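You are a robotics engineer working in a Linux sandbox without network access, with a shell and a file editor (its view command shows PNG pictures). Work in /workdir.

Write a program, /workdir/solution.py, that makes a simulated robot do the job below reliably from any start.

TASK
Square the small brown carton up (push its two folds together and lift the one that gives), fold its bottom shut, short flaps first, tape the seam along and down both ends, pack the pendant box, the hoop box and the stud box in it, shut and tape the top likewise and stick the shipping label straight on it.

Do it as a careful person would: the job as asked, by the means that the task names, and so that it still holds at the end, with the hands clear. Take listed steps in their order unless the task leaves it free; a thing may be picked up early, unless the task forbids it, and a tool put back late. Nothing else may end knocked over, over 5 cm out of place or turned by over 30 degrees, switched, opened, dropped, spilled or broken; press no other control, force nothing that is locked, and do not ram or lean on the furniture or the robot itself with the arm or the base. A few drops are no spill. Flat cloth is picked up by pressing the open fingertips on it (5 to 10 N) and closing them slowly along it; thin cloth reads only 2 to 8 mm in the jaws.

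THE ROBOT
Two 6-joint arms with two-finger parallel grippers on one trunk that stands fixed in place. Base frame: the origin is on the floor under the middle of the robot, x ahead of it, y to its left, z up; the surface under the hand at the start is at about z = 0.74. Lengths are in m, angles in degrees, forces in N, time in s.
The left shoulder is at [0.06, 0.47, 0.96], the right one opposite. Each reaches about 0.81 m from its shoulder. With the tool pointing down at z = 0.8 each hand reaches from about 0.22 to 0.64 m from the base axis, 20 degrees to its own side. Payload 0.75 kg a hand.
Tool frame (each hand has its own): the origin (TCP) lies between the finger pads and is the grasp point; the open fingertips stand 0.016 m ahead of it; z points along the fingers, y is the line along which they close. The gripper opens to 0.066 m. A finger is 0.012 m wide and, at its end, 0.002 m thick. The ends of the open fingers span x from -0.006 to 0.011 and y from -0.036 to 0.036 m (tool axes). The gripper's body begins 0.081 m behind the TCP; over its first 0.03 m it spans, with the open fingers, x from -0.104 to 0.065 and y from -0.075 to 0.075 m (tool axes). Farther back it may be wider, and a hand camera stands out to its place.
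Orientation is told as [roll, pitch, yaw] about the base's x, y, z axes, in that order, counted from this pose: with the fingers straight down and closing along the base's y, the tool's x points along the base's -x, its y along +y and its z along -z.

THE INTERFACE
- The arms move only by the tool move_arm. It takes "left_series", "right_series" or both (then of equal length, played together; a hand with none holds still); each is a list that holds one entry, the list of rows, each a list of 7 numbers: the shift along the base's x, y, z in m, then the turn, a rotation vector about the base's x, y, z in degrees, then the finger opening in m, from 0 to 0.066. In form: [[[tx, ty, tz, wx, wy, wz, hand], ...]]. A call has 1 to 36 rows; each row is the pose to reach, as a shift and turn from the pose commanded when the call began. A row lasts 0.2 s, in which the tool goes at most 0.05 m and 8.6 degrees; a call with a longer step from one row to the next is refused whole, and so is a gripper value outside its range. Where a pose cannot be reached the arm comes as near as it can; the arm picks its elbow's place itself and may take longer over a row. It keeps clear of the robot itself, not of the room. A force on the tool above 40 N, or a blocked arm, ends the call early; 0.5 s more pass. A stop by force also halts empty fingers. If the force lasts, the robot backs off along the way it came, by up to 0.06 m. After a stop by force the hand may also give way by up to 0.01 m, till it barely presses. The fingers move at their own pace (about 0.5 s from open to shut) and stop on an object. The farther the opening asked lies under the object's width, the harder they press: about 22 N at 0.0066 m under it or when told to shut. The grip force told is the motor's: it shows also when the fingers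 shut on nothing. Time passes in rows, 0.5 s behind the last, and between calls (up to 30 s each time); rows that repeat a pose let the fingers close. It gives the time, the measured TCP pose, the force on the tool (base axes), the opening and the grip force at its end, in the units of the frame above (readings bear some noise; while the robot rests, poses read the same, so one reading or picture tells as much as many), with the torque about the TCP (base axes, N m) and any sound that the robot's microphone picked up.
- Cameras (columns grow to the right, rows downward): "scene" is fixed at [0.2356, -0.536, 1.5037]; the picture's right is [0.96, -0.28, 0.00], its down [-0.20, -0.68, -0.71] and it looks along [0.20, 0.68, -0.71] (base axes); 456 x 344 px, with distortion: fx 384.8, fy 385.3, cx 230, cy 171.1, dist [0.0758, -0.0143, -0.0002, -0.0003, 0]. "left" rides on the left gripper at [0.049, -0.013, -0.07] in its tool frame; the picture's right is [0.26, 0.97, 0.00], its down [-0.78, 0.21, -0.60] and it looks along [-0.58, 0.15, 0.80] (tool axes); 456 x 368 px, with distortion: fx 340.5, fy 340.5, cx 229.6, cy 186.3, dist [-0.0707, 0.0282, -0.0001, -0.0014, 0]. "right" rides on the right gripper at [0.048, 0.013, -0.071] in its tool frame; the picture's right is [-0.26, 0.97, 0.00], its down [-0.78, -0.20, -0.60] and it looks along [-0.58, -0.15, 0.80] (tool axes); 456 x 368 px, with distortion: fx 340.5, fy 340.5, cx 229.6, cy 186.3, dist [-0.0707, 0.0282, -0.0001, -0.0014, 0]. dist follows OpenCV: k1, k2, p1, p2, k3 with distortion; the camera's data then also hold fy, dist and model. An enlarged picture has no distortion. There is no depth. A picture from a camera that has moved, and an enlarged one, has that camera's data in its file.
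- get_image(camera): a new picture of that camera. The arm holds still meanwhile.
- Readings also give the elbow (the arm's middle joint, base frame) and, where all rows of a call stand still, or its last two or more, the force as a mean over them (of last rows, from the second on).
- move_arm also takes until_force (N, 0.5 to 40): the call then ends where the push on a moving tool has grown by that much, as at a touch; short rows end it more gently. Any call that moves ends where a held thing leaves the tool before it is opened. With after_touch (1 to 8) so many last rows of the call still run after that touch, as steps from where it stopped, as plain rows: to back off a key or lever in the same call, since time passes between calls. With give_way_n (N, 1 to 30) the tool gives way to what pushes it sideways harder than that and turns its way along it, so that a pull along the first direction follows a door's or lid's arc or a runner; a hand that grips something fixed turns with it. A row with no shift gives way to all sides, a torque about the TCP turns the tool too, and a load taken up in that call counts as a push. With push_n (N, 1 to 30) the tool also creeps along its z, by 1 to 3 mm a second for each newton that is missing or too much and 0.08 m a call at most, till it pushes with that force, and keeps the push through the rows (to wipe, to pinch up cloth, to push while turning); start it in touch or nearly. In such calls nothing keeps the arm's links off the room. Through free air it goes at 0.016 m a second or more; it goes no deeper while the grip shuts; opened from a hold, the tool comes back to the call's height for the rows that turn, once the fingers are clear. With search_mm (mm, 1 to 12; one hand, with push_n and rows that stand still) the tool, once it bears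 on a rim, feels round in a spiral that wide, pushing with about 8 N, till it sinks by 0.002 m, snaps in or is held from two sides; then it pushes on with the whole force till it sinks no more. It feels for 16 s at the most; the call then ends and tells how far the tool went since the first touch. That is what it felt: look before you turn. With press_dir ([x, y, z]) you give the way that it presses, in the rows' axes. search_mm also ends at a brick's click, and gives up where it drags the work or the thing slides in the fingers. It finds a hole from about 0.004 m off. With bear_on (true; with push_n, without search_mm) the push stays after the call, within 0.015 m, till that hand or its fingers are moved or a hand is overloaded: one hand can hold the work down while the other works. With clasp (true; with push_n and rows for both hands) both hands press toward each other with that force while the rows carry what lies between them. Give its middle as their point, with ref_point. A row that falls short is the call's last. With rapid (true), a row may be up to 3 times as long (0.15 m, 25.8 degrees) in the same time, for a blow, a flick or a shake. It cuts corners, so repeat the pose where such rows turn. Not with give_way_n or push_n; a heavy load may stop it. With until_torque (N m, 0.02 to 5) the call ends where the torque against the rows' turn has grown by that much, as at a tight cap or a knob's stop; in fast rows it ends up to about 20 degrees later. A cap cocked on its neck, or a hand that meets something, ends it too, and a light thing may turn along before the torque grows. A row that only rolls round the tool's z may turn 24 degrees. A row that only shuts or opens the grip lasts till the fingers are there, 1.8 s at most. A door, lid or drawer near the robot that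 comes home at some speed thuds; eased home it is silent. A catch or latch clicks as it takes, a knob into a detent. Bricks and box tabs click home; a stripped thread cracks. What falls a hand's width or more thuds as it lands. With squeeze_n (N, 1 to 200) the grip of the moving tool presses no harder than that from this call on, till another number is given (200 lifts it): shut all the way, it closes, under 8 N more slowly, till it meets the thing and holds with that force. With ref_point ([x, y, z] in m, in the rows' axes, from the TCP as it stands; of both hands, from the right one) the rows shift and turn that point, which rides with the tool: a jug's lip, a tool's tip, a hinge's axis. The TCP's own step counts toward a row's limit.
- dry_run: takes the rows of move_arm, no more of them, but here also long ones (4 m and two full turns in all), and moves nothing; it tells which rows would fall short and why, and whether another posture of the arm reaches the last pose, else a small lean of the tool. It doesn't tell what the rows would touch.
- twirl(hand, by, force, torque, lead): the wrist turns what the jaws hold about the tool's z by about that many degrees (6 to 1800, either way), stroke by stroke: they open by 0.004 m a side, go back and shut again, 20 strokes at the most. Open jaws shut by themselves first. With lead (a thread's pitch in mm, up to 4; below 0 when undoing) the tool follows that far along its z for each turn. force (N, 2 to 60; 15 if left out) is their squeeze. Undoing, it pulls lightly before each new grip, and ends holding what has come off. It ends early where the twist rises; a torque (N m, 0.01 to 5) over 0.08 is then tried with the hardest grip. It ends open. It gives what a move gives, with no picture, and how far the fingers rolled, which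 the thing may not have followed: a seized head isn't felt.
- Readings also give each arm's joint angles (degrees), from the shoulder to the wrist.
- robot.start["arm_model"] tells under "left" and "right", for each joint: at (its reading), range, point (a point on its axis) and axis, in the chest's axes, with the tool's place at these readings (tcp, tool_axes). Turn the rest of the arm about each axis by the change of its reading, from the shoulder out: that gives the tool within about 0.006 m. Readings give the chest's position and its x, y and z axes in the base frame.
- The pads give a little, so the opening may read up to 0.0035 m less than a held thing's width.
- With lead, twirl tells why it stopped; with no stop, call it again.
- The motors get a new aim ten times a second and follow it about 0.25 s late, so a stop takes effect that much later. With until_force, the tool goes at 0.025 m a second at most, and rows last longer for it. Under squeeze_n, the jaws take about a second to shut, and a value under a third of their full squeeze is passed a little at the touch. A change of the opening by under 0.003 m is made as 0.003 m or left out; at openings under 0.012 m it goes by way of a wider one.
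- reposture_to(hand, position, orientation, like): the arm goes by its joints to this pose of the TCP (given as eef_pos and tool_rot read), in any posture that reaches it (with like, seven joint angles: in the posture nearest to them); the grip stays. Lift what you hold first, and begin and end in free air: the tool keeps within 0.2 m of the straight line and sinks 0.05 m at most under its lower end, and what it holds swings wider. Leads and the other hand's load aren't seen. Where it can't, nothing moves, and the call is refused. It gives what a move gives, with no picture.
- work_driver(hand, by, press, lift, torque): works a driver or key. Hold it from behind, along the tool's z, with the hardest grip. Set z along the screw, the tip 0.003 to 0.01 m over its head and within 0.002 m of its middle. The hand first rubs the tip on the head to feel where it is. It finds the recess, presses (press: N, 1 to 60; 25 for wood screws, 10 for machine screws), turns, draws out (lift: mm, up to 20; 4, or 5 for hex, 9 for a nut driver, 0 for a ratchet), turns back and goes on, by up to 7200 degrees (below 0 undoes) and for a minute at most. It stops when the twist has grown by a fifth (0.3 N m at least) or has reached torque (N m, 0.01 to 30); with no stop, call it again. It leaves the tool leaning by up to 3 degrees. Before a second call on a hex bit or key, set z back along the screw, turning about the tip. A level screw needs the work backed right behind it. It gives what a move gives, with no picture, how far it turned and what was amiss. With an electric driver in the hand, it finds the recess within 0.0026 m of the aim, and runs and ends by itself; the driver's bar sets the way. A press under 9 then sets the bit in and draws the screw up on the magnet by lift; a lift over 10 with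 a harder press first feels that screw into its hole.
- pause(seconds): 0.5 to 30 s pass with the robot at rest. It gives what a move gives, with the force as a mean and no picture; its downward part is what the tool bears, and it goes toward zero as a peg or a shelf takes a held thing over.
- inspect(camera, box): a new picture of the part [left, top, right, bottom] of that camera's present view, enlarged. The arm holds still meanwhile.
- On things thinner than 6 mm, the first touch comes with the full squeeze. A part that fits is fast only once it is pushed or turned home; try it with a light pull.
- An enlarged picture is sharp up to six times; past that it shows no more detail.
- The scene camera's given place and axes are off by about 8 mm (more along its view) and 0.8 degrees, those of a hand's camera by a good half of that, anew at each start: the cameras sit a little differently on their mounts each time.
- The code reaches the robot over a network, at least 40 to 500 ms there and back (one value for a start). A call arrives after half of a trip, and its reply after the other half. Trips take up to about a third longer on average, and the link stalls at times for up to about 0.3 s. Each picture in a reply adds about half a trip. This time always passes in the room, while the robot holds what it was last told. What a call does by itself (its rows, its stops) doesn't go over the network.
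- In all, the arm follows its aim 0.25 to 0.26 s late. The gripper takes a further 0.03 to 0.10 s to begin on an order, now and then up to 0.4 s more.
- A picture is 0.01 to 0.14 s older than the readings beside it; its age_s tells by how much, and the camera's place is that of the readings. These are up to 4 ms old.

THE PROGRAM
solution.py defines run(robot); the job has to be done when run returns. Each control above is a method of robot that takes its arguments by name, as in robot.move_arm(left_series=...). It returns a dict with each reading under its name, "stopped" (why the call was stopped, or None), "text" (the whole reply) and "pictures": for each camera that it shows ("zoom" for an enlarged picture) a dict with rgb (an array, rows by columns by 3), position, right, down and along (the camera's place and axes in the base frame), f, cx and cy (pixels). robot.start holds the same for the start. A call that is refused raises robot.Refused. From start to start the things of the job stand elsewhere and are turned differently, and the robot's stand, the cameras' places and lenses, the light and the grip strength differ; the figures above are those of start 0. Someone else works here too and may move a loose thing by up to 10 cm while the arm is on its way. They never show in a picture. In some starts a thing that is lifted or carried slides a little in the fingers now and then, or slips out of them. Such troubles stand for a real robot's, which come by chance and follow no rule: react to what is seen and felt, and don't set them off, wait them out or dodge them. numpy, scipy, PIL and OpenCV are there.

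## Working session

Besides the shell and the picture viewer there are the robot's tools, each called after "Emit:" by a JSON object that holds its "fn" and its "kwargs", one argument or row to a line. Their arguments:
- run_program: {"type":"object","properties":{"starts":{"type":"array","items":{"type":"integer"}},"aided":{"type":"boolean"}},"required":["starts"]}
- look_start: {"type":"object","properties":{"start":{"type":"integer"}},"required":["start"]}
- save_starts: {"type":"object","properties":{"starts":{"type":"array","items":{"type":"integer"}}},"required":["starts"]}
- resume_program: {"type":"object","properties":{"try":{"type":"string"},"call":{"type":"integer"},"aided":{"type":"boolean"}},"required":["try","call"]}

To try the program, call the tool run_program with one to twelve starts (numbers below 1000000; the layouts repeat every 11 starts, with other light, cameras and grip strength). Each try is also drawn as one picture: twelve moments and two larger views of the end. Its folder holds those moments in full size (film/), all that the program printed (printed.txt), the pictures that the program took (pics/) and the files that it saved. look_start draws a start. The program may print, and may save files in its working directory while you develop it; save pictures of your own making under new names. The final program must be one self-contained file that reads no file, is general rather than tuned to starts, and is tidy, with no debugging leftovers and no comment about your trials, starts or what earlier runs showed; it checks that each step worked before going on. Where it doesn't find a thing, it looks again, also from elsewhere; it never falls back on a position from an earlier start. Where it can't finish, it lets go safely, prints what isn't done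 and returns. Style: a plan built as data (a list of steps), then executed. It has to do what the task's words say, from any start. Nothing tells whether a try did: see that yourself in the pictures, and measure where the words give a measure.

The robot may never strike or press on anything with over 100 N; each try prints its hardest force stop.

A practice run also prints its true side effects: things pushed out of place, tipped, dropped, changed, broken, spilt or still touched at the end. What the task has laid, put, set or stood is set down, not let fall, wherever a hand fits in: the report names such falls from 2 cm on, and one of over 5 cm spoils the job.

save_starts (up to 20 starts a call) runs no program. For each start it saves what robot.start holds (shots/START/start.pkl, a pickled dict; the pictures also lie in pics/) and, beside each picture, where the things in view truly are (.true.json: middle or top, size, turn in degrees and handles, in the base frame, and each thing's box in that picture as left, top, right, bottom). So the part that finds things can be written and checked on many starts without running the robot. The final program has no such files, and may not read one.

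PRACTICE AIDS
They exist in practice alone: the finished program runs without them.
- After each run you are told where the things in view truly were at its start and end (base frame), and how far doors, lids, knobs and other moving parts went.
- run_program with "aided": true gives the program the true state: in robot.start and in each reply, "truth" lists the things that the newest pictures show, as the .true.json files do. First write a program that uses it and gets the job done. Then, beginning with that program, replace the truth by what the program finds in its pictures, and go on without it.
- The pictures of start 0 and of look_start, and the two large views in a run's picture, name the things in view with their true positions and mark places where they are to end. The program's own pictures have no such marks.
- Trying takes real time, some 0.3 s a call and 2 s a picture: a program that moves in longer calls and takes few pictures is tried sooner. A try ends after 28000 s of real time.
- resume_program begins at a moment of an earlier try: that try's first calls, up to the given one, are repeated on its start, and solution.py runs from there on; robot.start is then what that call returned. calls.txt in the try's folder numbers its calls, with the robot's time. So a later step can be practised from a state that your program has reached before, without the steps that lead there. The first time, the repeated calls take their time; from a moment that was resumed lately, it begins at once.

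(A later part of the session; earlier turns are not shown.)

View /workdir/pics/m.png

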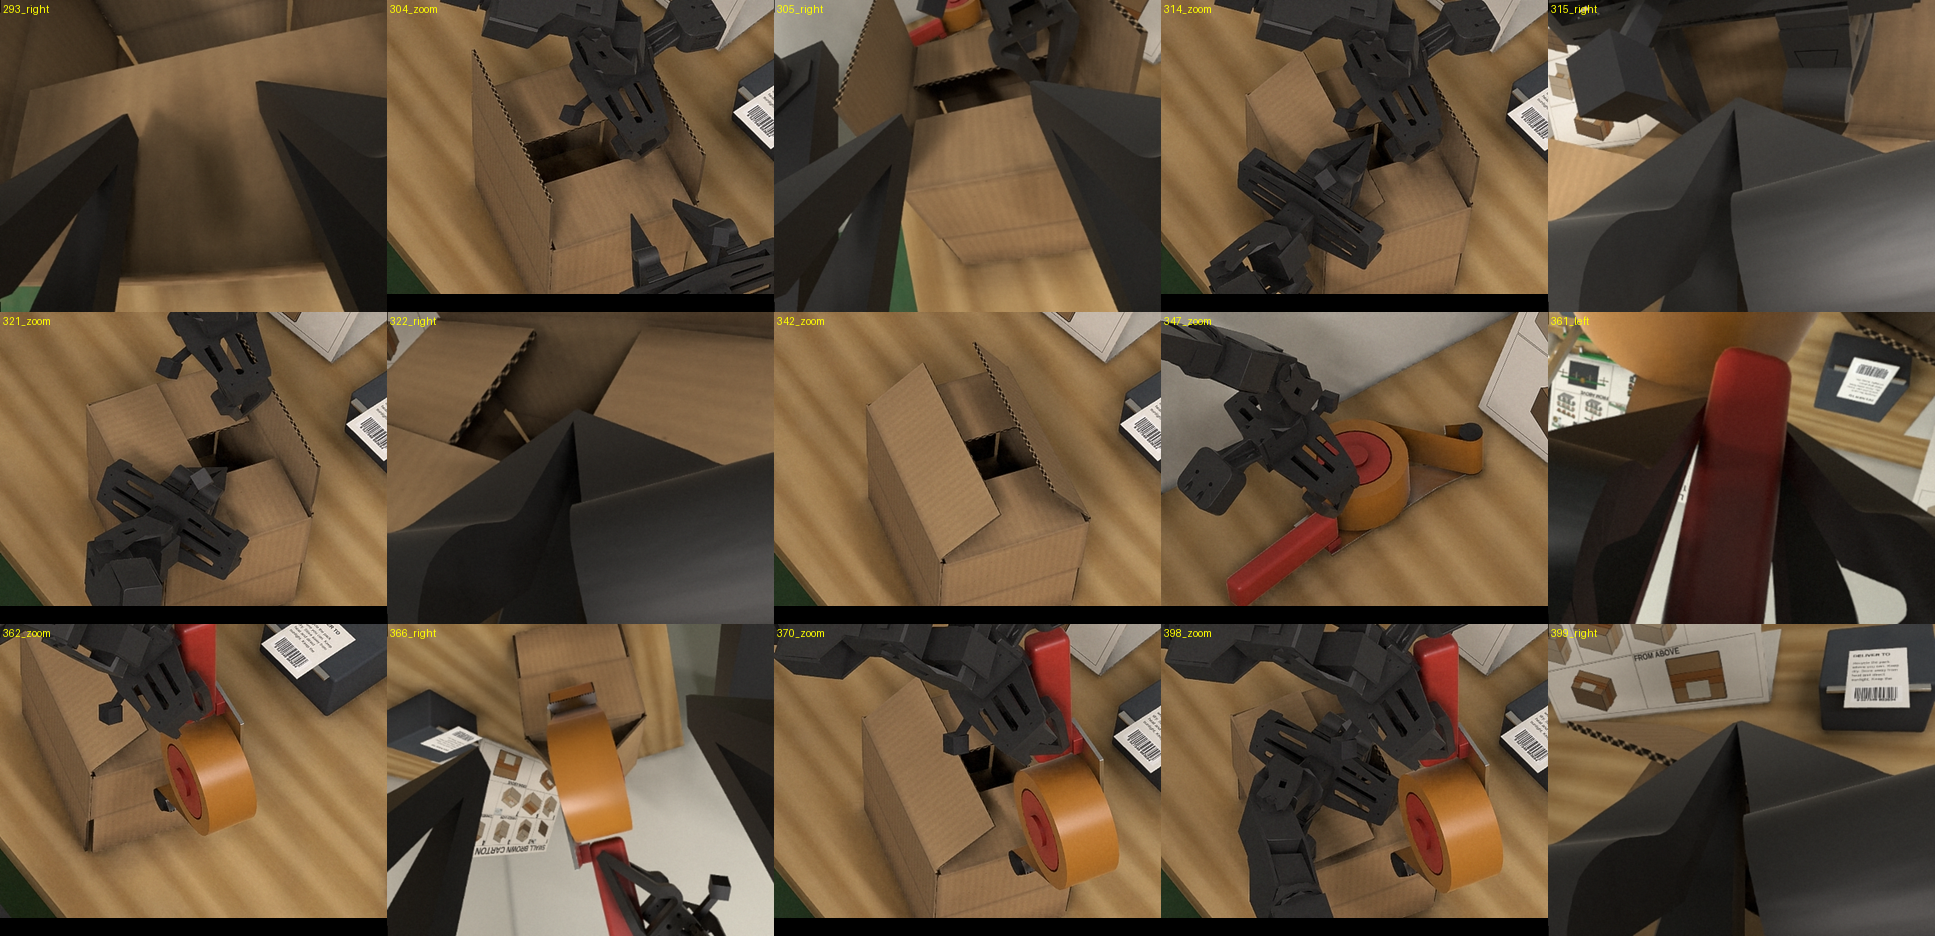

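```bash
cd /workdir && cat src/i_tape.py
```

```text
# ---------------------------------------------------------------- taping

PINCH = HANDLE + [0.01, 0, -0.013]      # where the fingertips hold the gun
NOSE = np.array([0.12, -0.06, -0.027])  # the corner on which it pivots as it is lifted
HANG = 50                               # it turns in the fingers till its handle rests on the gripper, at this lean
GUN_GRIPS = list(itertools.product((12, 6, 18), (0, 6, -6, 12, -12)))     # the hand's lean and swing
GRIP_STIFFNESS = 0.14                   # N m for each degree that the gun bends in the fingers
RADIUS = 0.0125                         # of the roller
ROLL_FORCES = 12, 15                    # with which it is pressed on the seam: at first, and once that has left it bare
DRIFT = 0.008                           # it moves so far toward the robot as the soft arm presses it on
WALL = HALF_LONG + CARD + RADIUS
GIVE = 0.006                            # the gun gives by so much in the fingers at a light touch
WALL_AIM = {1: -0.001, -1: 0.006}       # across the seam, where it is set on the right and left walls, for it drifts there too
GUN_BALLS = np.array([(0, 0, 0, .06), (.06, -.04, 0, .032), (.105, -.057, -.014, .019), (.105, -.057, .014, .019),
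                      *[(x, -.027, 0, .018) for x in (-.08, -.11, -.14, -.172)]])


class Taping(Folding):
    gun_home = None         # where the gun lay at first, and how it was taken up there
    hold = None             # the pose, force and point with which the right hand bears on the carton
    error = np.zeros(3)     # where the roller seems to be, less where its touches show it to be
    aside = 0               # how far across the seam it is aimed, so as to run on the seam
    roll_force = ROLL_FORCES[0]

    def gun_route(self, values, lean, swing):
        """From above the handle, to the grip, and up with the gun."""
        flat, axes = spin(values[2] + swing), tilt(values[2] + swing, lean, 180)
        nose = at_height(values, GUN_LEVEL) + spin(values[2]) @ PINCH + flat @ (NOSE - PINCH)
        arch = [by_tip(nose + flat @ pitch(rise) @ (PINCH - NOSE), axes) for rise in np.linspace(0, HANG - lean, 4)]
        return [(arch[0][0] + 0.06 * UP, axes, 0.05), *arch, (arch[-1][0] + 0.03 * UP, axes)]

    def holds_gun(self):
        return 0.015 < self.left.width < 0.03

    def take_gun(self):
        bot, left = self.bot, self.left
        self.park(self.right)
        _, poses = self.approach(self.gun, lambda _, *grip: self.gun_route(self.gun.values, *grip),
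                                 [(left, *grip) for grip in GUN_GRIPS], ['table'])
        bot.fly(left, (poses[1][0] + 0.03 * UP,), step=0.015)
        bot.settle({left: left.p})
        bot.go(left, poses[1], step=0.008)
        bot.grip(left, 0, squeeze_n=12)
        bot.go(left, *poses[2:], step=0.012)
        bot.grip(left, 0, squeeze_n=200)
        self.gun_home = self.gun_home or (self.gun.values, poses, left.q)
        left.taken = self.gun_home[1:]
        if not self.holds_gun():
            raise Failed('the tape gun is not in the hand')
        del bot.blocks['tape gun']
        self.hold_gun(PINCH - TIP * tilt(0, HANG, 180)[:, 2], tilt(0, HANG, 180))

    def hold_gun(self, place, axes):
        """Notes the pose of the tool in the axes of the gun."""
        self.gun_grip, self.left.load = (place, axes), np.c_[(GUN_BALLS[:, :3] - place) @ axes, GUN_BALLS[:, 3]]

    def held_gun(self):
        """The hub and the axes of the gun in the hand."""
        axes = self.left.rot @ self.gun_grip[1].T
        return self.left.pos - axes @ self.gun_grip[0], axes

    def sight_gun(self, views, spread):
        """Sees how the gun sits in the fingers. The spread is that of its shift and turn about the grip."""
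        left, (hub, axes) = self.left, self.held_gun()

        def pose(values):
            turned = axes @ turn(values[3:])
            return hub + axes @ (PINCH + values[:3]) - turned @ PINCH, turned

        def shape(values):
            return placed(GUN, *pose(values))

        guesses = [np.multiply(spread, [shift, 0, shift, 0, swing, 0]) for shift in (-1.4, 0, 1.4) for swing in np.linspace(-1.5, 1.5, 5)]
        fits = [fit(views, shape, fit(views, shape, guess, spread), spread) for guess in guesses]
        hub, axes = pose(max(fits, key=lambda values: agreement(views, shape(values)) - norm(values / spread) / 100))
        self.hold_gun((left.pos - hub) @ axes, axes.T @ left.rot)

    def roller(self):
        """Where the roller is: along the seam, across it and above the top."""
        hub, axes = self.held_gun()
        return (hub + axes @ ROLLER - self.on_carton(0, 0, 1.5 * CARD)) @ self.carton.axes - self.error

    def at_roller(self, u, z, lean, inward=0.0, down=0.0):
        """The pose that has the roller so far along the seam and above the top, the handle leaning ahead (more, where the arm
        would else be stretched), and the roller pushing toward the left and down with those forces."""
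        along = self.carton.axes[:, 0]
        roller = self.on_carton(u + self.error[0], self.aside, z + self.error[2] + 1.5 * CARD)
        force = -inward * along - down * UP
        for more in range(0, 21, 2):
            axes = frame(-self.carton.axes[:, 1], sin(lean + more) * along - cos(lean + more) * UP)
            axes = axes @ spin(np.cross(axes @ (ROLLER - PINCH), force) @ axes[:, 2] / GRIP_STIFFNESS)
            pose = self.left.pressing((roller + axes @ (self.gun_grip[0] - ROLLER), axes @ self.gun_grip[1]), force, roller)
            if any(q[2] > 36 for q in self.left.postures(*pose)):
                break
        return pose

    @property
    def tab(self):
        """How far the tape goes down the ends: on the top seam, till it meets that of the bottom."""
        return 0.052 if self.carton.legs else 0.044

    def raise_gun(self):
        """Brings the gun upright to the carton's right end, and has all three cameras look at it there."""
        self.aside, self.error, self.hold = 0, np.zeros(3), None
        self.bot.travel(self.left, [self.at_roller(0.14, 0, 10), self.at_roller(0.135, -self.tab, 8)], ['carton'])
        self.sight_gun([self.eyes.look(self.left)], [0.008, 0.002, 0.002, 3, 5, 4])
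        hub = self.held_gun()[0]
        views = [self.eyes.zoom(hub, 0.16)]
        if self.peer(self.right, hub - 0.04 * UP, 25, (40, 30, 50)):
            views.append(self.eyes.look(self.right))
        self.sight_gun(views, [0.003, 0.002, 0.005, 2, 4, 1])
        self.park(self.right)
        self.bot.fly(self.left, self.at_roller(0.15, 0.04, 10), step=0.015)

    def press_top(self, u, stops):
        """The right finger comes down on the top through stops (across, up and lean) and bears on it beside the seam."""
        bot, right = self.bot, self.right

        def route(hand, swing):
            return [flank(self.on_carton(u, n, z), self.carton.values[2] + 90 + swing, lean, 0) for n, z, lean in (*stops, (0.018, 0.006, 66))]

        bent = [(right, swing) for swing in range(10, 41, 5) if any(q[2] > 36 for q in right.postures(*route(right, swing)[-1][:2]))]
        poses = route(*self.choose(route, bent, ['carton']) or (right, 40))
        for force in (20, 15, 10):
            bot.travel(right, poses, ['carton'])
            bot.fly(right, poses[1], step=0.015)
            bot.settle({right: right.p})
            self.hold = poses[-1], -force * UP, self.on_carton(u, 0.018, 0.006)
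            try:
                bot.go(right, *poses[2:-1], right.pressing(*self.hold), step=0.008, swing=3)
                return self.watch(90, 90, (90, 25, 90), (90, 25, 90), plain=0.46)
            except Failed:
                self.let_top_go()
        raise Failed('the right hand cannot bear on the carton')

    def hold_top(self):
        """A finger lies across both long flaps and holds them shut and the carton in its place."""
        for reach in (0, 0.006, 0.01):
            self.find(self.carton, ())
            self.press_top(-0.01, [(0.03, 0.09, 66), (0.053 + reach, 0.074, 63), (0.053 + reach, 0.06, 63),
                                   (0.034 + reach, 0.04, 68), (0.024, 0.02, 70), (0.02, 0.012, 68)])
            if self.carton.folds[2:].min() > 60:
                return
            self.let_top_go()
            self.carton.values[6:] = 50, 35
        raise Failed('the long flaps do not stay under the finger')

    def let_top_go(self):
        right, axes, self.hold = self.right, self.right.rot, None
        aways = [(right.pos + 0.06 * UP - 0.06 * self.carton.axes[:, 1], tilt(heading(axes[:, 2]) + swing, 56, 180)) for swing in (0, 6, 12, 18)]
        away = next((pose for pose in aways if any(q[2] > 28 for q in right.postures(*pose))), aways[-1])
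        self.bot.go(right, (right.pos + 0.012 * UP, axes), away, step=0.012, swing=3)

    def roll(self, *stops):
        """Takes the roller through stops. Gives what is heard: the tape rips as it comes off its roll and snaps as it parts."""
        self.bot.heard = ''
        for _ in range(3):
            tracks = {self.left: [self.at_roller(*stop) for stop in stops]}
            if self.hold:
                tracks[self.right] = [self.right.pressing(*self.hold)]
            try:
                self.bot.play(tracks, step=0.007, swing=2.5)
                break
            except Failed as trouble:
                print(f'roll: {trouble}')
                if not (self.hold and 'right hand' in str(trouble)):
                    break
                self.hold, stops = (self.hold[0], 0.75 * self.hold[1], self.hold[2]), stops[-1:]
        if not self.holds_gun():
            raise Failed('the tape gun has slipped out of the hand')
        return self.bot.heard

    def steer(self, across=0.002, gain=0.7):
        """Aims the next moves back at the seam."""
        self.aside = np.clip(self.aside - gain * (self.roller()[1] - across), -0.025, 0.025)

    def tape_wall(self, end, lean, start, stop, force):
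        """Rolls over an end wall in line with the seam. Unless the tape is heard to come off its roll, does so again,
        harder and further to either side."""
        for more, aside in ((0, 0), (1.5, 0.009), (1.5, -0.009), (3, 0), (3, 0.018), (3, -0.018)):
            across = WALL_AIM[end] + aside
            for _ in range(3):
                self.roll((end * 0.13, start, lean))
                stuck = self.roll((end * WALL, start, lean, end * 3))
                self.error[0] += 0.8 * (self.roller()[0] - end * (WALL - GIVE))
                if stuck or abs(self.roller()[1] - across) < 0.004:
                    break
                self.steer(across, 1)
            if 'rip' in ''.join([self.roll((end * WALL, z, lean, end * (force + more))) for z in (start, stop)]):
                self.error[1] += aside
                return force + more
            self.roll((end * 0.135, stop, lean))
        raise Failed('the tape does not stick to the wall')

    def start_tape(self):
        """Sticks the tape's end on the right wall and rolls up over the edge."""
        self.bot.fly(self.left, self.at_roller(0.15, 0, 10), self.at_roller(0.135, -self.tab, 8), step=0.01)
        self.steer(-0.004)
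        self.tape_wall(1, 8, -self.tab, -0.006, 5.6)
        self.roll((0.112, 0.012, 9, 2), (0.1, 0.022, 10))
        for u, z in ((0.085, 0.022), (0.079, 0.02)):
            self.steer(DRIFT, 0.8)
            self.roll((u, z, 12))
        for u, lean in ((0.079, 12), (0.072, 14)):
            self.tape_top(u, lean)

    def tape_top(self, u, lean):
        """Rolls along the top, and notes at what height the roller seems to lie on it."""
        heard = self.roll((u, RADIUS, lean, 0, self.roll_force))
        self.error[2] += self.roller()[2] - RADIUS
        if self.error[2] < -0.011:
            raise Failed('the roller is not on the top')
        return heard

    def run_tape(self):
        """Rolls along the seam, and the right hand takes hold again behind the gun."""
        self.let_top_go()
        for u, lean in ((0.035, 18), (-0.015, 24), (-0.07, 38)):
            self.steer(gain=0.5)
            if 'rip' not in self.tape_top(u, lean):
                self.roll_force = ROLL_FORCES[1]
                raise Failed('no tape comes off the roll')
            self.carton.taped = max(self.carton.taped, HALF_LONG + CARD - u)
        self.press_top(0.025, [(0, 0.06, 66), (0.018, 0.025, 66)])

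    def cut_tape(self, z, force):
        """Tilts the blade into the tape, and again lower on the wall unless it snaps."""
        for lower in (0, 0.01, 0.02):
            if lower:
                self.roll((-WALL, z, 63, -force), (-WALL, z - lower, 63, -force))
            if any(self.roll((-WALL, z - lower, lean, -force)).endswith('snap') for lean in (50, 38, 30, 24)):
                return
        raise Failed('the tape is not cut')

    def end_tape(self):
        """Rolls over the left edge and down the wall, and cuts the tape there."""
        self.steer()
        self.roll((-0.078, RADIUS, 50, 0, 8), (-0.09, RADIUS, 58, 0, 6), (-0.11, 0.003, 61), (-0.122, -0.003, 63))
        self.carton.taped = 2 * (HALF_LONG + CARD)
        self.steer(0.011)
        self.cut_tape(0.011 - self.tab, self.tape_wall(-1, 63, -0.014, 0.011 - self.tab, 6.6))
        self.bot.fly(self.left, self.at_roller(-0.15, -0.03, 42), self.at_roller(-0.19, 0.03, 42), step=0.012)
        self.let_top_go()
        self.park(self.right)

    def lay_gun(self):
        """Lays the gun down where it was, nose first. Whether it lies right is seen later."""
        try:
            self.put_back(self.left)
            self.park()
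        except Failed as trouble:
            print(f'lay_gun: {trouble}')
            self.let_go()

    def check_tape(self):
        """Looks whether the seam is covered from edge to edge: the tape has more colour than the card beside it."""
        views = self.overview(self.carton)
        self.carton.update(views, far=False)
        points = np.array([[self.on_carton(u, n, 1.5 * CARD) for u in np.linspace(-0.094, 0.094, 25)] for n in (-0.05, -0.01, 0.01, 0.05)])
        taped = bare = 0
        for view in views:
            pixels = view.project(points)
            shown = (view.shows(pixels) & ~view.at(view.arms, pixels)).all(0)
            gain = [-0.5, 0.5, 0.5, -0.5] @ view.at(view.tones, pixels)[..., 1:].sum(-1)
            taped, bare = taped | shown & (gain > 0.2), bare | shown & (abs(gain) < 0.12)
        if np.any(bare & ~taped):
            self.roll_force = ROLL_FORCES[1]
            raise Failed('a part of the seam is bare')

    def restore_gun(self):
        """Sees that the gun lies where it was, and lays it down anew if not."""
        self.find(self.gun)
        if np.any(abs(self.gun.values - self.gun_home[0]) > [0.03, 0.03, 20]):
            self.take_gun()
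            self.lay_gun()
            raise Failed('the tape gun did not lie where it was')
```

```bash
cd /workdir && cat src/j_pack.py src/y_plan.py
```

```text
# ---------------------------------------------------------------- packing

FLOOR = 2 * CARD        # of the carton, over the table
PACK_LEAN = 22          # the hand leans so, since its body would else land on the far flap


class Packing(Boxes, Folding):
    def in_carton(self, u, z, bank=0.0, opening=None):
        """The pose inside the carton, with the hand banked so that its body keeps to the middle."""
        n = self.carton.axes[:, 1]
        return at_height(self.on_carton(u, 0.028, 0), z), turn(-bank * n) @ tilt(heading(n), PACK_LEAN), opening

    def push_box(self, side):
        """Pushes the box beside the fingers against an end wall, by opening them."""
        bot, right, low = self.bot, self.right, LID + FLOOR + 0.003
        bot.fly(right, self.in_carton(0.018 * side, low + 0.034, 3 * side), step=0.008)
        bot.fly(right, self.in_carton(-0.02 * side, low + 0.034, -5 * side, 0.008), step=0.01)
        bot.settle({right: right.p})
        bot.go(right, self.in_carton(-0.022 * side, low, -5 * side), step=0.006)
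        bot.go(right, self.in_carton(0, low, 0, OPEN), step=0.002)
        bot.track(right, [self.in_carton(0.01 * side, low, side)] * 2, 0.005, step=0.003)
        bot.go(right, self.in_carton(0, low, 0, 0.05), step=0.005)

    def pack(self, name, side):
        """Sets a box into the carton: at its right end (1), its left end (-1) or between them (0)."""
        bot, right, box, high = self.bot, self.right, self.boxes[name], self.carton.level + FLAP + 0.062

        def route(hand, way):
            axes, grip = tilt(box.values[2] + way, PACK_LEAN), at_height(box.centre, LID) + 0.008 * toward(box.values[2] + way)
            beside, facing, _ = self.in_carton(0.2, LID + 0.02)
            return [(grip + 0.095 * UP + 0.07 * axes[:, 0], axes, OPEN), (grip, axes), (at_height(grip, LID + 0.06), axes),
                    (at_height(beside, LID + 0.06), facing), (at_height(beside, high),), self.in_carton(0.026 * side, high, 6 * side),
                    self.in_carton(0.026 * side, LID + FLOOR, 6 * side)]

        if name not in bot.blocks:
            return
        self.park(self.left)
        self.find(self.carton)
        _, poses = self.approach(box, route, [(right, 0), (right, 180)], [*self.boxes, 'carton'])
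        self.take_box(right, poses[1])
        low = right.pos[2] + FLOOR + 0.002
        if not self.holds_box(right):
            bot.grip(right, OPEN)
            raise Failed(f'the {name} is not in the hand')
        bot.fly(right, poses[2])
        right.taken = poses[:3], right.q
        bot.fly(right, *poses[3:6])
        for z in (high - 0.045, high - 0.075):
            bot.fly(right, self.in_carton(0.026 * side, z, 6 * side), step=0.012)
        bot.track(right, [self.in_carton(0.026 * side, z, 6 * side) for z in (low + 0.06, low + 0.042, low + 0.015, low)], 0.006, step=0.008)
        if not self.holds_box(right) or right.pos[2] > low + 0.012:
            raise Failed(f'the {name} does not get down into the carton')
        bot.grip(right, OPEN if side else 0.062)
        right.taken = None
        del bot.blocks[name]
        if side:
            self.push_box(side)
        bot.fly(right, self.in_carton(0, low + 0.04), step=0.008)
        bot.fly(right, self.in_carton(0, high), step=0.02)


# ---------------------------------------------------------------- the plan

class Job(Erecting, Taping, Packing, Labelling):
    def do(self, steps):
        """Carries out the steps of one stage, and begins it again where one of them fails."""
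        for _ in range(ATTEMPTS):
            try:
                for name, *arguments in steps:
                    getattr(self, name)(*arguments)
                return True
            except Failed as trouble:
                print(f'{name}: {trouble}')
                self.let_go()
        return False


def closing(end):
    return [(f'fold the {end} shut', [('place_for_folding',), ('fold_short_flaps',), ('hold_short_flaps',), ('fold_near_flap',), ('fold_far_flap',)]),
            (f'tape the {end}', [('place_for_taping',), ('take_gun',), ('raise_gun',), ('hold_top',), ('start_tape',), ('run_tape',),
                                 ('end_tape',), ('lay_gun',), ('check_tape',)]),
            ('put the tape gun back', [('restore_gun',)])]


ATTEMPTS = 4
PLAN = [
    ('find the things', [('survey',)]),
    ('set the boxes aside', [('clear_boxes',)]),
    ('square the carton up', [('see_blank',), ('slide_blank',), ('lift_fold',), ('overbend',)]),
    ('stand the carton bottom up', [('stand_up',)]),
    *closing('bottom'),
    ('turn the carton over', [('turn_over',)]),
    ('pack the pendant box', [('place_for_packing',), ('pack', 'pendant box', 1)]),
    ('pack the hoop box', [('place_for_packing',), ('pack', 'hoop box', -1)]),
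    ('pack the stud box', [('place_for_packing',), ('pack', 'stud box', 0)]),
    *closing('top'),
    ('take the label', [('place_for_label',), ('take_label',)]),
    ('stick the label on', [('lay_label',), ('stick_label',)]),
]


def run(robot):
    job = Job(robot)
    for number, (_, steps) in enumerate(PLAN):
        if not job.do(steps):
            print('Not done:', '; '.join(what for what, _ in PLAN[number:]))
            return
```

```bash
cd /workdir && python3 dev/judge.py '132_start101[89]' '132_start1020' '132_start1023'; cat src/a_motion.py
```

```text
import contextlib
import copy
import functools
import itertools
import re

import cv2
import numpy as np
from scipy.sparse import coo_matrix
from scipy.sparse.csgraph import connected_components
from scipy.spatial.transform import Rotation

# ---------------------------------------------------------------- geometry

TABLE = 0.74
X, Y, UP = np.eye(3)
DOWN = np.diag([-1.0, 1.0, -1.0])   # the tool's axes with the fingers straight down
OPEN = 0.066                        # widest opening of the fingers
TIP = 0.016                         # the fingertips stand this far ahead of the TCP


class Failed(Exception):
    """A step did not work out."""


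def turn(vector):
    return Rotation.from_rotvec(np.radians(vector)).as_matrix()


def turn_of(matrix):
    return np.degrees(Rotation.from_matrix(matrix).as_rotvec())


def spin(angle):
    c, s = cos(angle), sin(angle)
    return np.array([[c, -s, 0], [s, c, 0], [0, 0, 1]])


def pitch(angle):
    c, s = cos(angle), sin(angle)
    return np.array([[c, 0, s], [0, 1, 0], [-s, 0, c]])


def cos(angle):
    return np.cos(np.radians(angle))


def sin(angle):
    return np.sin(np.radians(angle))


def atan(y, x):
    return np.degrees(np.arctan2(y, x))


def wrap(angle, period=360):
    return (angle + period / 2) % period - period / 2


def norm(vector):
    return np.linalg.norm(vector, axis=-1)


def unit(vector):
    return np.asarray(vector, float) / norm(vector)[..., None]


def heading(vector):
    return atan(vector[1], vector[0])


def toward(angle):
    return np.array([cos(angle), sin(angle), 0])


def at_height(point, z):
    return np.array([point[0], point[1], z])


def arc(angle, along, radius):
    """The point at that angle above a level direction."""
    return radius * (cos(angle) * along + sin(angle) * UP)


def frame(z, x):
    z = unit(z)
    x = unit(x - z * (x @ z))
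    return np.column_stack([x, np.cross(z, x), z])


def tilt(course, lean, roll=0):
    """The tool leaning from straight down to point along a course; roll 0 has the camera below."""
    return spin(course) @ pitch(-lean) @ DOWN @ spin(roll)


def by_tip(tip, axes, opening=None):
    """The pose that puts the fingertips at a place."""
    return tip - TIP * axes[:, 2], axes, opening


# ---------------------------------------------------------------- arms

JOINTS = [0, 1, 3, 4, 5, 6]                         # the readings that belong to real joints
UPPER_ARM, FOREARM, WRIST = (0.0596, 0.3), 0.3, 0.1997
LAG = np.array([.25, .68, .55, .22, .18, .35])      # degrees that friction holds each joint back
STIFFNESS = np.array([55, 300, 265, 48, 48, 10])  # N m for each radian
# Balls that fill the hand, in the tool's axes: x, y, z and radius. The first six move with the fingers.
GRIPPER = np.array([(0, 0, .008, .008), (0, 0, .008, .008), (.004, -.002, -.022, .012), (.004, .002, -.022, .012),
                    (.008, -.007, -.052, .015), (.008, .007, -.052, .015), (0, -.057, -.095, .02), (0, .057, -.095, .02),
                    (0, 0, -.1, .035), (.046, 0, -.082, .022), (-.095, 0, -.118, .026), (-.055, 0, -.135, .022),
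                    (0, 0, -.15, .036), (0, 0, -.2, .04)])
NOTHING = np.zeros((0, 4))


class Hand:
    """One arm. p, R, w and q are what is wanted of it, pos and rot where it truly is."""

    def __init__(self, bot, side):
        self.bot, self.side = bot, side
        self.sign = 1 if side == 'left' else -1
        model = bot.last['arm_model'][side]
        self.shoulder = np.add(model['point'][1], bot.last['chest position'])
        self.limits = np.array(model['range'])[JOINTS] + [2, -2]
        self.offset = np.zeros(6)       # true joint angles less their readings
        self.sag = np.zeros(6)          # readings less the command, at rest
        self.way = np.zeros(6)          # the sense in which each joint last turned
        self.load = NOTHING             # balls that fill what the hand holds
        self.taken = None               # the poses by which it took up a box or the gun, and its joint angles at the last
        self.w = float(np.clip(self.width, 0, OPEN))
        self.halt()

    def reading(self, name):
        return np.array(self.bot.last[f'{self.side}_{name}'])

    @property
    def width(self):
        return self.reading('gripper_width')

    @property
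    def force(self):
        return self.reading('ft_force')

    @property
    def q_read(self):
        return self.reading('joint angles')[JOINTS]

    @property
    def pose_read(self):
        return self.reading('eef_pos'), Rotation.from_euler('xyz', self.reading('tool_rot'), True).as_matrix() @ DOWN

    @property
    def pos(self):
        return self.pose_read[0] + self.fk(self.q_read + self.offset)[0] - self.fk(self.q_read)[0]

    @property
    def rot(self):
        return self.fk(self.q_read + self.offset)[1]

    @property
    def lag(self):
        return self.pos - self.p

    def chain(self, q):
        base = spin(-self.sign * q[0])
        elbow = self.shoulder + base @ pitch(q[1]) @ [UPPER_ARM[0], 0, UPPER_ARM[1]]
        fore = base @ pitch(q[1] + q[2])
        return elbow, elbow + FOREARM * fore[:, 2], fore @ spin(-self.sign * q[3]) @ pitch(q[4]) @ spin(-self.sign * q[5])

    def fk(self, q):
        _, wrist, axes = self.chain(q)
        return wrist + WRIST * axes[:, 2], axes

    def postures(self, p, axes):
        """The joint angles that reach a pose."""
        d = p - WRIST * axes[:, 2] - self.shoulder
        upper, kink = np.hypot(*UPPER_ARM), atan(*UPPER_ARM)
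        c = (d @ d - upper ** 2 - FOREARM ** 2) / (2 * upper * FOREARM)
        if not -0.88 < c < 0.995:
            return []
        bend = np.degrees(np.arccos(c))
        lift = atan(np.hypot(d[0], d[1]), d[2]) - atan(FOREARM * sin(bend), upper + FOREARM * c) - kink
        m = (spin(heading(d)) @ pitch(lift + bend + kink)).T @ axes
        a, b, g = atan(m[1, 2], m[0, 2]), atan(np.hypot(m[0, 2], m[1, 2]), m[2, 2]), atan(m[2, 1], -m[2, 0])
        both = [np.array([-self.sign * heading(d), lift, bend + kink,
                          wrap(k - self.sign * a), s * b, wrap(k - self.sign * g)]) for k, s in ((0, 1), (180, -1))]
        return [q for q in both if np.all((q > self.limits[:, 0]) & (q < self.limits[:, 1]))]

    def follow(self, q, poses):
        """The joint angles along a path, as far as the arm gets without a change of posture."""
        path = []
        for pose in poses:
            near = [s for s in self.postures(pose[0], pose[1]) if abs(s - q).max() < 50]
            if not near:
                break
            q = near[0]
            path.append(q)
        return path

    def pressing(self, pose, force, point):
        """The pose to aim at, so that the soft arm stands at a pose and pushes with a force at a point."""
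        q = min(self.postures(*pose[:2]), key=lambda q: abs(q - self.q).max(), default=None)
        if q is None:
            return pose
        lever = (point - pose[0]) @ pose[1]
        moved = np.array([p + axes @ lever for p, axes in map(self.fk, q + np.degrees(np.eye(6) / 1000))])
        return (*self.fk(q + np.degrees(1000 * (moved - point) @ force / STIFFNESS)), *pose[2:])

    def balls(self, q):
        """Balls that fill the forearm, the hand and its load: their middles for each row of joint angles, and radii."""
        q = np.atleast_2d(q) * [-self.sign, 1, 1, -self.sign, 1, -self.sign]
        upper, fore = (Rotation.from_euler('ZY', np.c_[q[:, 0], bend], True) for bend in (q[:, 1], q[:, 1] + q[:, 2]))
        elbow = self.shoulder + upper.apply([UPPER_ARM[0], 0, UPPER_ARM[1]])
        arm = elbow[:, None] + fore.apply(UP)[:, None] * np.linspace(0, FOREARM, 7)[:, None]
        held = np.vstack([GRIPPER, self.load]) + [0, 0, WRIST, 0]
        held[:6, 1] += np.tile([-0.5, 0.5], 3) * self.width
        axes = (fore * Rotation.from_euler('ZYZ', q[:, 3:], True)).as_matrix()
        hand = arm[:, -1:] + held[:, :3] @ axes.transpose(0, 2, 1)
        return np.concatenate([hand, arm[:, :-1]], 1), np.r_[held[:, 3], [0.035] * 6]

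    def halt(self):
        """Takes the place where the arm stands for its command."""
        self.command, self.way = self.pose_read, np.zeros(6)
        self.p, self.R, self.q = self.pos, self.rot, self.q_read + self.offset

    def aim(self, q, way):
        return q - self.offset + LAG * way - self.sag

    def trim(self):
        """At rest in free air, what is left between the wanted and the reached angles is sag."""
        if abs(self.q[4]) > 8:
            self.sag = np.clip(self.sag + self.q_read + self.offset - self.q, -4, 4)


def densify(start, poses, step, swing):
    """Fills in rows between poses for one or both hands; None keeps the value before."""
    now, rows = list(start), []
    for k in range(max(map(len, poses))):
        goals = [[a if b is None else b for a, b in itertools.zip_longest(c, track[min(k, len(track) - 1)])]
                 for c, track in zip(now, poses)]
        turns = [turn_of(g[1] @ c[1].T) for c, g in zip(now, goals)]
        n = max(max(norm(g[0] - c[0]) / step, norm(t) / swing) for c, g, t in zip(now, goals, turns))
        n = max(1, int(np.ceil(n - 1e-6)))
        for f in np.arange(1, n + 1) / n:
            rows.append([(c[0] + (g[0] - c[0]) * f, turn(t * f) @ c[1], c[2] + (g[2] - c[2]) * f)
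                         for c, g, t in zip(now, goals, turns)])
        now = goals
    return list(zip(*rows))


class Block:
    """One or more upright boxes that the arms keep clear of."""

    def __init__(self, centre, size, top, yaw=0):
        self.centre, self.half, self.top, self.axes = np.atleast_2d(centre)[:, :2], np.array(size) / 2, top, spin(yaw)[:2, :2]

    def distance(self, points):
        beside = abs((points[..., None, :2] - self.centre) @ self.axes) - self.half
        return np.maximum(beside.max(-1), points[..., 2:] - self.top).min(-1)


class Bot:
    """Moves the two arms in true coordinates."""

    def __init__(self, robot):
        self.robot, self.last, self.heard = robot, robot.start, ''
        self.left, self.right = self.hands = Hand(self, 'left'), Hand(self, 'right')
        self.blocks = {'table': Block((1, 0), (1.7, 3), TABLE), 'stand': Block((0, 0), (0.356, 1.3), 0.833)}

    def call(self, name, **arguments):
        try:
            reply = getattr(self.robot, name)(**arguments)
        except self.robot.Refused as refusal:
            raise Failed(f'{name} is refused: {refusal}') from None
        if 'left_eef_pos' in reply:
            self.last = reply
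        self.heard += ' '.join(re.findall(r'heard: (.*)', reply['text']))
        return reply

    def play(self, tracks, step=0.035, swing=6.5, free=False, **options):
        """Takes one or both hands through poses (place, axes, opening)."""
        hands = list(tracks)
        dense = densify([(h.p, h.R, h.w) for h in hands], [tracks[h] for h in hands], step, swing)
        rows = {h: self.rows(h, poses) for h, poses in zip(hands, dense)}
        for first in range(0, len(dense[0]), 36):
            part = {h: rows[h][first:first + 36] for h in hands}
            series = {f'{h.side}_series': [[[*map(float, p - h.command[0]), *map(float, turn_of(R @ h.command[1].T)),
                                             float(np.clip(pose[2], 0, OPEN))] for (p, R), pose, *_ in part[h]]]
                      for h in hands}
            reply = self.call('move_arm', **series, **options)
            for h in hands:
                h.command, (h.p, h.R, h.w), h.q, h.way = part[h][-1]
            if reply['stopped'] or any('out of reach' in key for key in reply):
                row = re.search(r'row (\d+)', reply['stopped'] or '')
                for h in hands:
                    h.w = part[h][min(int(row[1]), len(part[h])) - 1 if row else -1][1][2]
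                    h.halt()
                raise Failed(reply['stopped'] or 'a hand falls short of its aim')
        if free:
            for h in hands:
                h.trim()

    @staticmethod
    def rows(hand, poses):
        path = hand.follow(hand.q, poses)
        if len(path) < len(poses):
            raise Failed(f'the {hand.side} hand cannot reach {np.round(poses[len(path)][0], 3)}')
        rows, last, way, (p, axes) = [], hand.q, hand.way, hand.command
        for pose, q in zip(poses, path):
            way, last = np.clip(way + (q - last) / 0.06, -1, 1), q
            goal = hand.fk(hand.aim(q, way))
            shift, swing = goal[0] - p, turn_of(goal[1] @ axes.T)
            p = p + shift * min(1, 0.049 / (norm(shift) + 1e-9))
            axes = turn(swing * min(1, 8.4 / (norm(swing) + 1e-9))) @ axes
            rows.append(((p, axes), pose, q, way))
        return rows

    def go(self, hand, *poses, **options):
        self.play({hand: poses}, **options)

    def fly(self, hand, *poses, **options):
        self.play({hand: poses}, free=True, **options)

    def shift(self, hand, vector, **options):
        self.go(hand, (hand.p + vector,), **options)

    def grip(self, hand, opening, **options):
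        self.go(hand, (None, None, opening), **options)

    def settle(self, goals, most=0.02):
        """Aims beyond the goals till the hands are truly there."""
        for _ in range(3):
            if max(norm(h.pos - goal) for h, goal in goals.items()) > 0.0015:
                self.play({h: [(goal + np.clip(h.p - h.pos, -most, most),)] for h, goal in goals.items()})

    def track(self, hand, poses, most=0.015, **options):
        """Goes from pose to pose, making up at each for what the hand fell short at the one before."""
        lead = np.zeros(3)
        for p, *rest in poses:
            self.go(hand, (p + lead, *rest), **options)
            lead = np.clip(lead - 0.8 * (hand.pos - p), -most, most)

    def clearance(self, hand, q, ignore=()):
        """For each row of joint angles, the distance from the things round the arm."""
        middles, radii = hand.balls(q)
        return np.min([block.distance(middles) - radii for name, block in self.blocks.items() if name not in ignore], (0, 2))

    def apart(self, hand, q):
        """For each row of joint angles, the distance from the other arm."""
        other = self.hands[hand is self.left]
        (middles, radii), (others, their_radii) = hand.balls(q), other.balls(other.q)
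        return (norm(middles[:, :, None] - others) - radii[:, None] - their_radii).min((1, 2))

    def posture_for(self, hand, poses, ignore=(), margin=0.008):
        """Joint angles at the first pose from which the arm can go through all poses, or None."""
        dense = densify([(poses[0][0], poses[0][1], 0)], [poses], 0.03, 8)[0]
        best = None, -np.inf
        for q in hand.postures(*poses[0][:2]):
            path = np.array(hand.follow(q, dense))
            if len(path) == len(dense) and self.clearance(hand, path, ignore).min() > margin:
                room = (np.minimum(path - hand.limits[:, 0], hand.limits[:, 1] - path) * [2, 2, 2, 1, 1, 1]).min()
                score = min(room, 20) + min(abs(path[:, 4]).min(), 15) - abs(q - hand.q).sum() / 40
                if room > 5 and path[:, 2].min() > 30 and score > best[1]:
                    best = q, score
        return best[0]

    def travel(self, hand, poses, ignore=(), margin=0.008):
        """Brings the hand through free air to the first of the poses, in a posture that suits them all."""
        goal = self.posture_for(hand, poses, ignore, margin)
        if goal is None:
            raise Failed(f'the {hand.side} hand has no posture for {np.round(poses[0][0], 3)}')
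        if len(poses[0]) > 2 and poses[0][2] is not None and abs(poses[0][2] - hand.w) > 0.002:
            self.grip(hand, poses[0][2])
        self.move_joints(hand, goal)

    def move_joints(self, hand, goal):
        """Goes by the joints, and by way of other postures where the direct way is not free.
        A hand with a load keeps it ahead of the robot and keeps pointing downward."""
        def room(q):
            middles = hand.balls(q)[0]
            rooms = [self.clearance(hand, q), self.apart(hand, q) - 0.01]
            if len(hand.load):
                rooms += [middles[:, 13, 2] - middles[:, 12, 2] + 0.015, middles[:, len(GRIPPER):-6, 0].min(1) - 0.16]
            return np.min(rooms, 0)

        def score(corners):
            path = np.vstack([np.linspace(a, b, int(abs(b - a).max() / 4) + 2) for a, b in zip(corners, corners[1:])])
            near_ends = [left + abs(path - end).max(1) / 1500 for left, end in zip(at_ends, corners[[0, -1]])]
            short = (room(path) - np.min(near_ends, 0).clip(max=0.03)).min()
            return min(short, 0) - abs(np.diff(corners, axis=0) * [1, 1, 1, 0.4, 0.6, 0.3]).sum() / 40000, short

        def search(count):
            line = corners = np.linspace(hand.q, goal, count + 2)
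            result = score(line)
            for number in range(900):
                trial = (line if number < 150 else corners).copy()
                trial[1:-1] += chance.normal(0, 1, (count, 6)) * [20, 20, 20, 30, 25, 30] * chance.choice([0.15, 0.4, 1.2])
                trial[1:-1] = np.clip(trial[1:-1], [max(best[[0, -1], 0].min() - 30, -60), -42, 30, -167, -97, -167],
                                      [min(best[[0, -1], 0].max() + 30, 110), best[[0, -1], 1].max() + 8, 150, 167, 100, 167])
                result, corners = max((result, corners), (score(trial), trial), key=lambda pair: pair[0])
                if number > 300 and result[1] >= 0:
                    break
            return result, corners

        at_ends, chance = room([hand.q, goal]) - 0.004, np.random.default_rng(0)
        best = np.array([hand.q, goal])
        result = score(best)
        for attempt in range(14):
            if result[1] >= -0.001 * attempt:
                break
            result, best = max((result, best), search(2 + attempt % 2), key=lambda pair: pair[0])
        if result[1] < -0.018:
            raise Failed(f'the {hand.side} arm finds no free way')
        for a, b in zip(best, best[1:]):
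            for q in np.linspace(a, b, int(abs(b - a).max() / 70) + 2)[1:]:
                self.hop(hand, q)
        hand.trim()

    def hop(self, hand, q):
        way = np.clip(hand.way + (q - hand.q) / 0.06, -1, 1)
        aim = np.clip(hand.aim(q, way), *hand.limits.T)
        p, axes = hand.fk(aim)
        try:
            self.call('reposture_to', hand=hand.side, position=p.tolist(), like=np.insert(aim, 2, 0).tolist(),
                      orientation=Rotation.from_matrix(axes @ DOWN).as_euler('xyz', True).tolist())
        except Failed:
            if abs(q - hand.q).max() < 12:
                return self.go(hand, hand.fk(q), step=0.015)
            self.hop(hand, (hand.q + q) / 2)
            return self.hop(hand, q)
        if self.last['stopped']:
            hand.halt()
            raise Failed(self.last['stopped'])
        hand.command, hand.q, hand.way = (p, axes), q, way
        hand.p, hand.R = hand.fk(q)

    def touch(self, hand, direction, distance):
        """Steps along a direction till something stands in the way."""
        push = -hand.force @ direction
        for _ in range(int(distance / 0.003)):
            before = hand.pos
            self.shift(hand, 0.003 * direction)
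            push, earlier = -hand.force @ direction, push
            if (hand.pos - before) @ direction < 0.0006 and push > earlier + 3:
                return True
        return False
```

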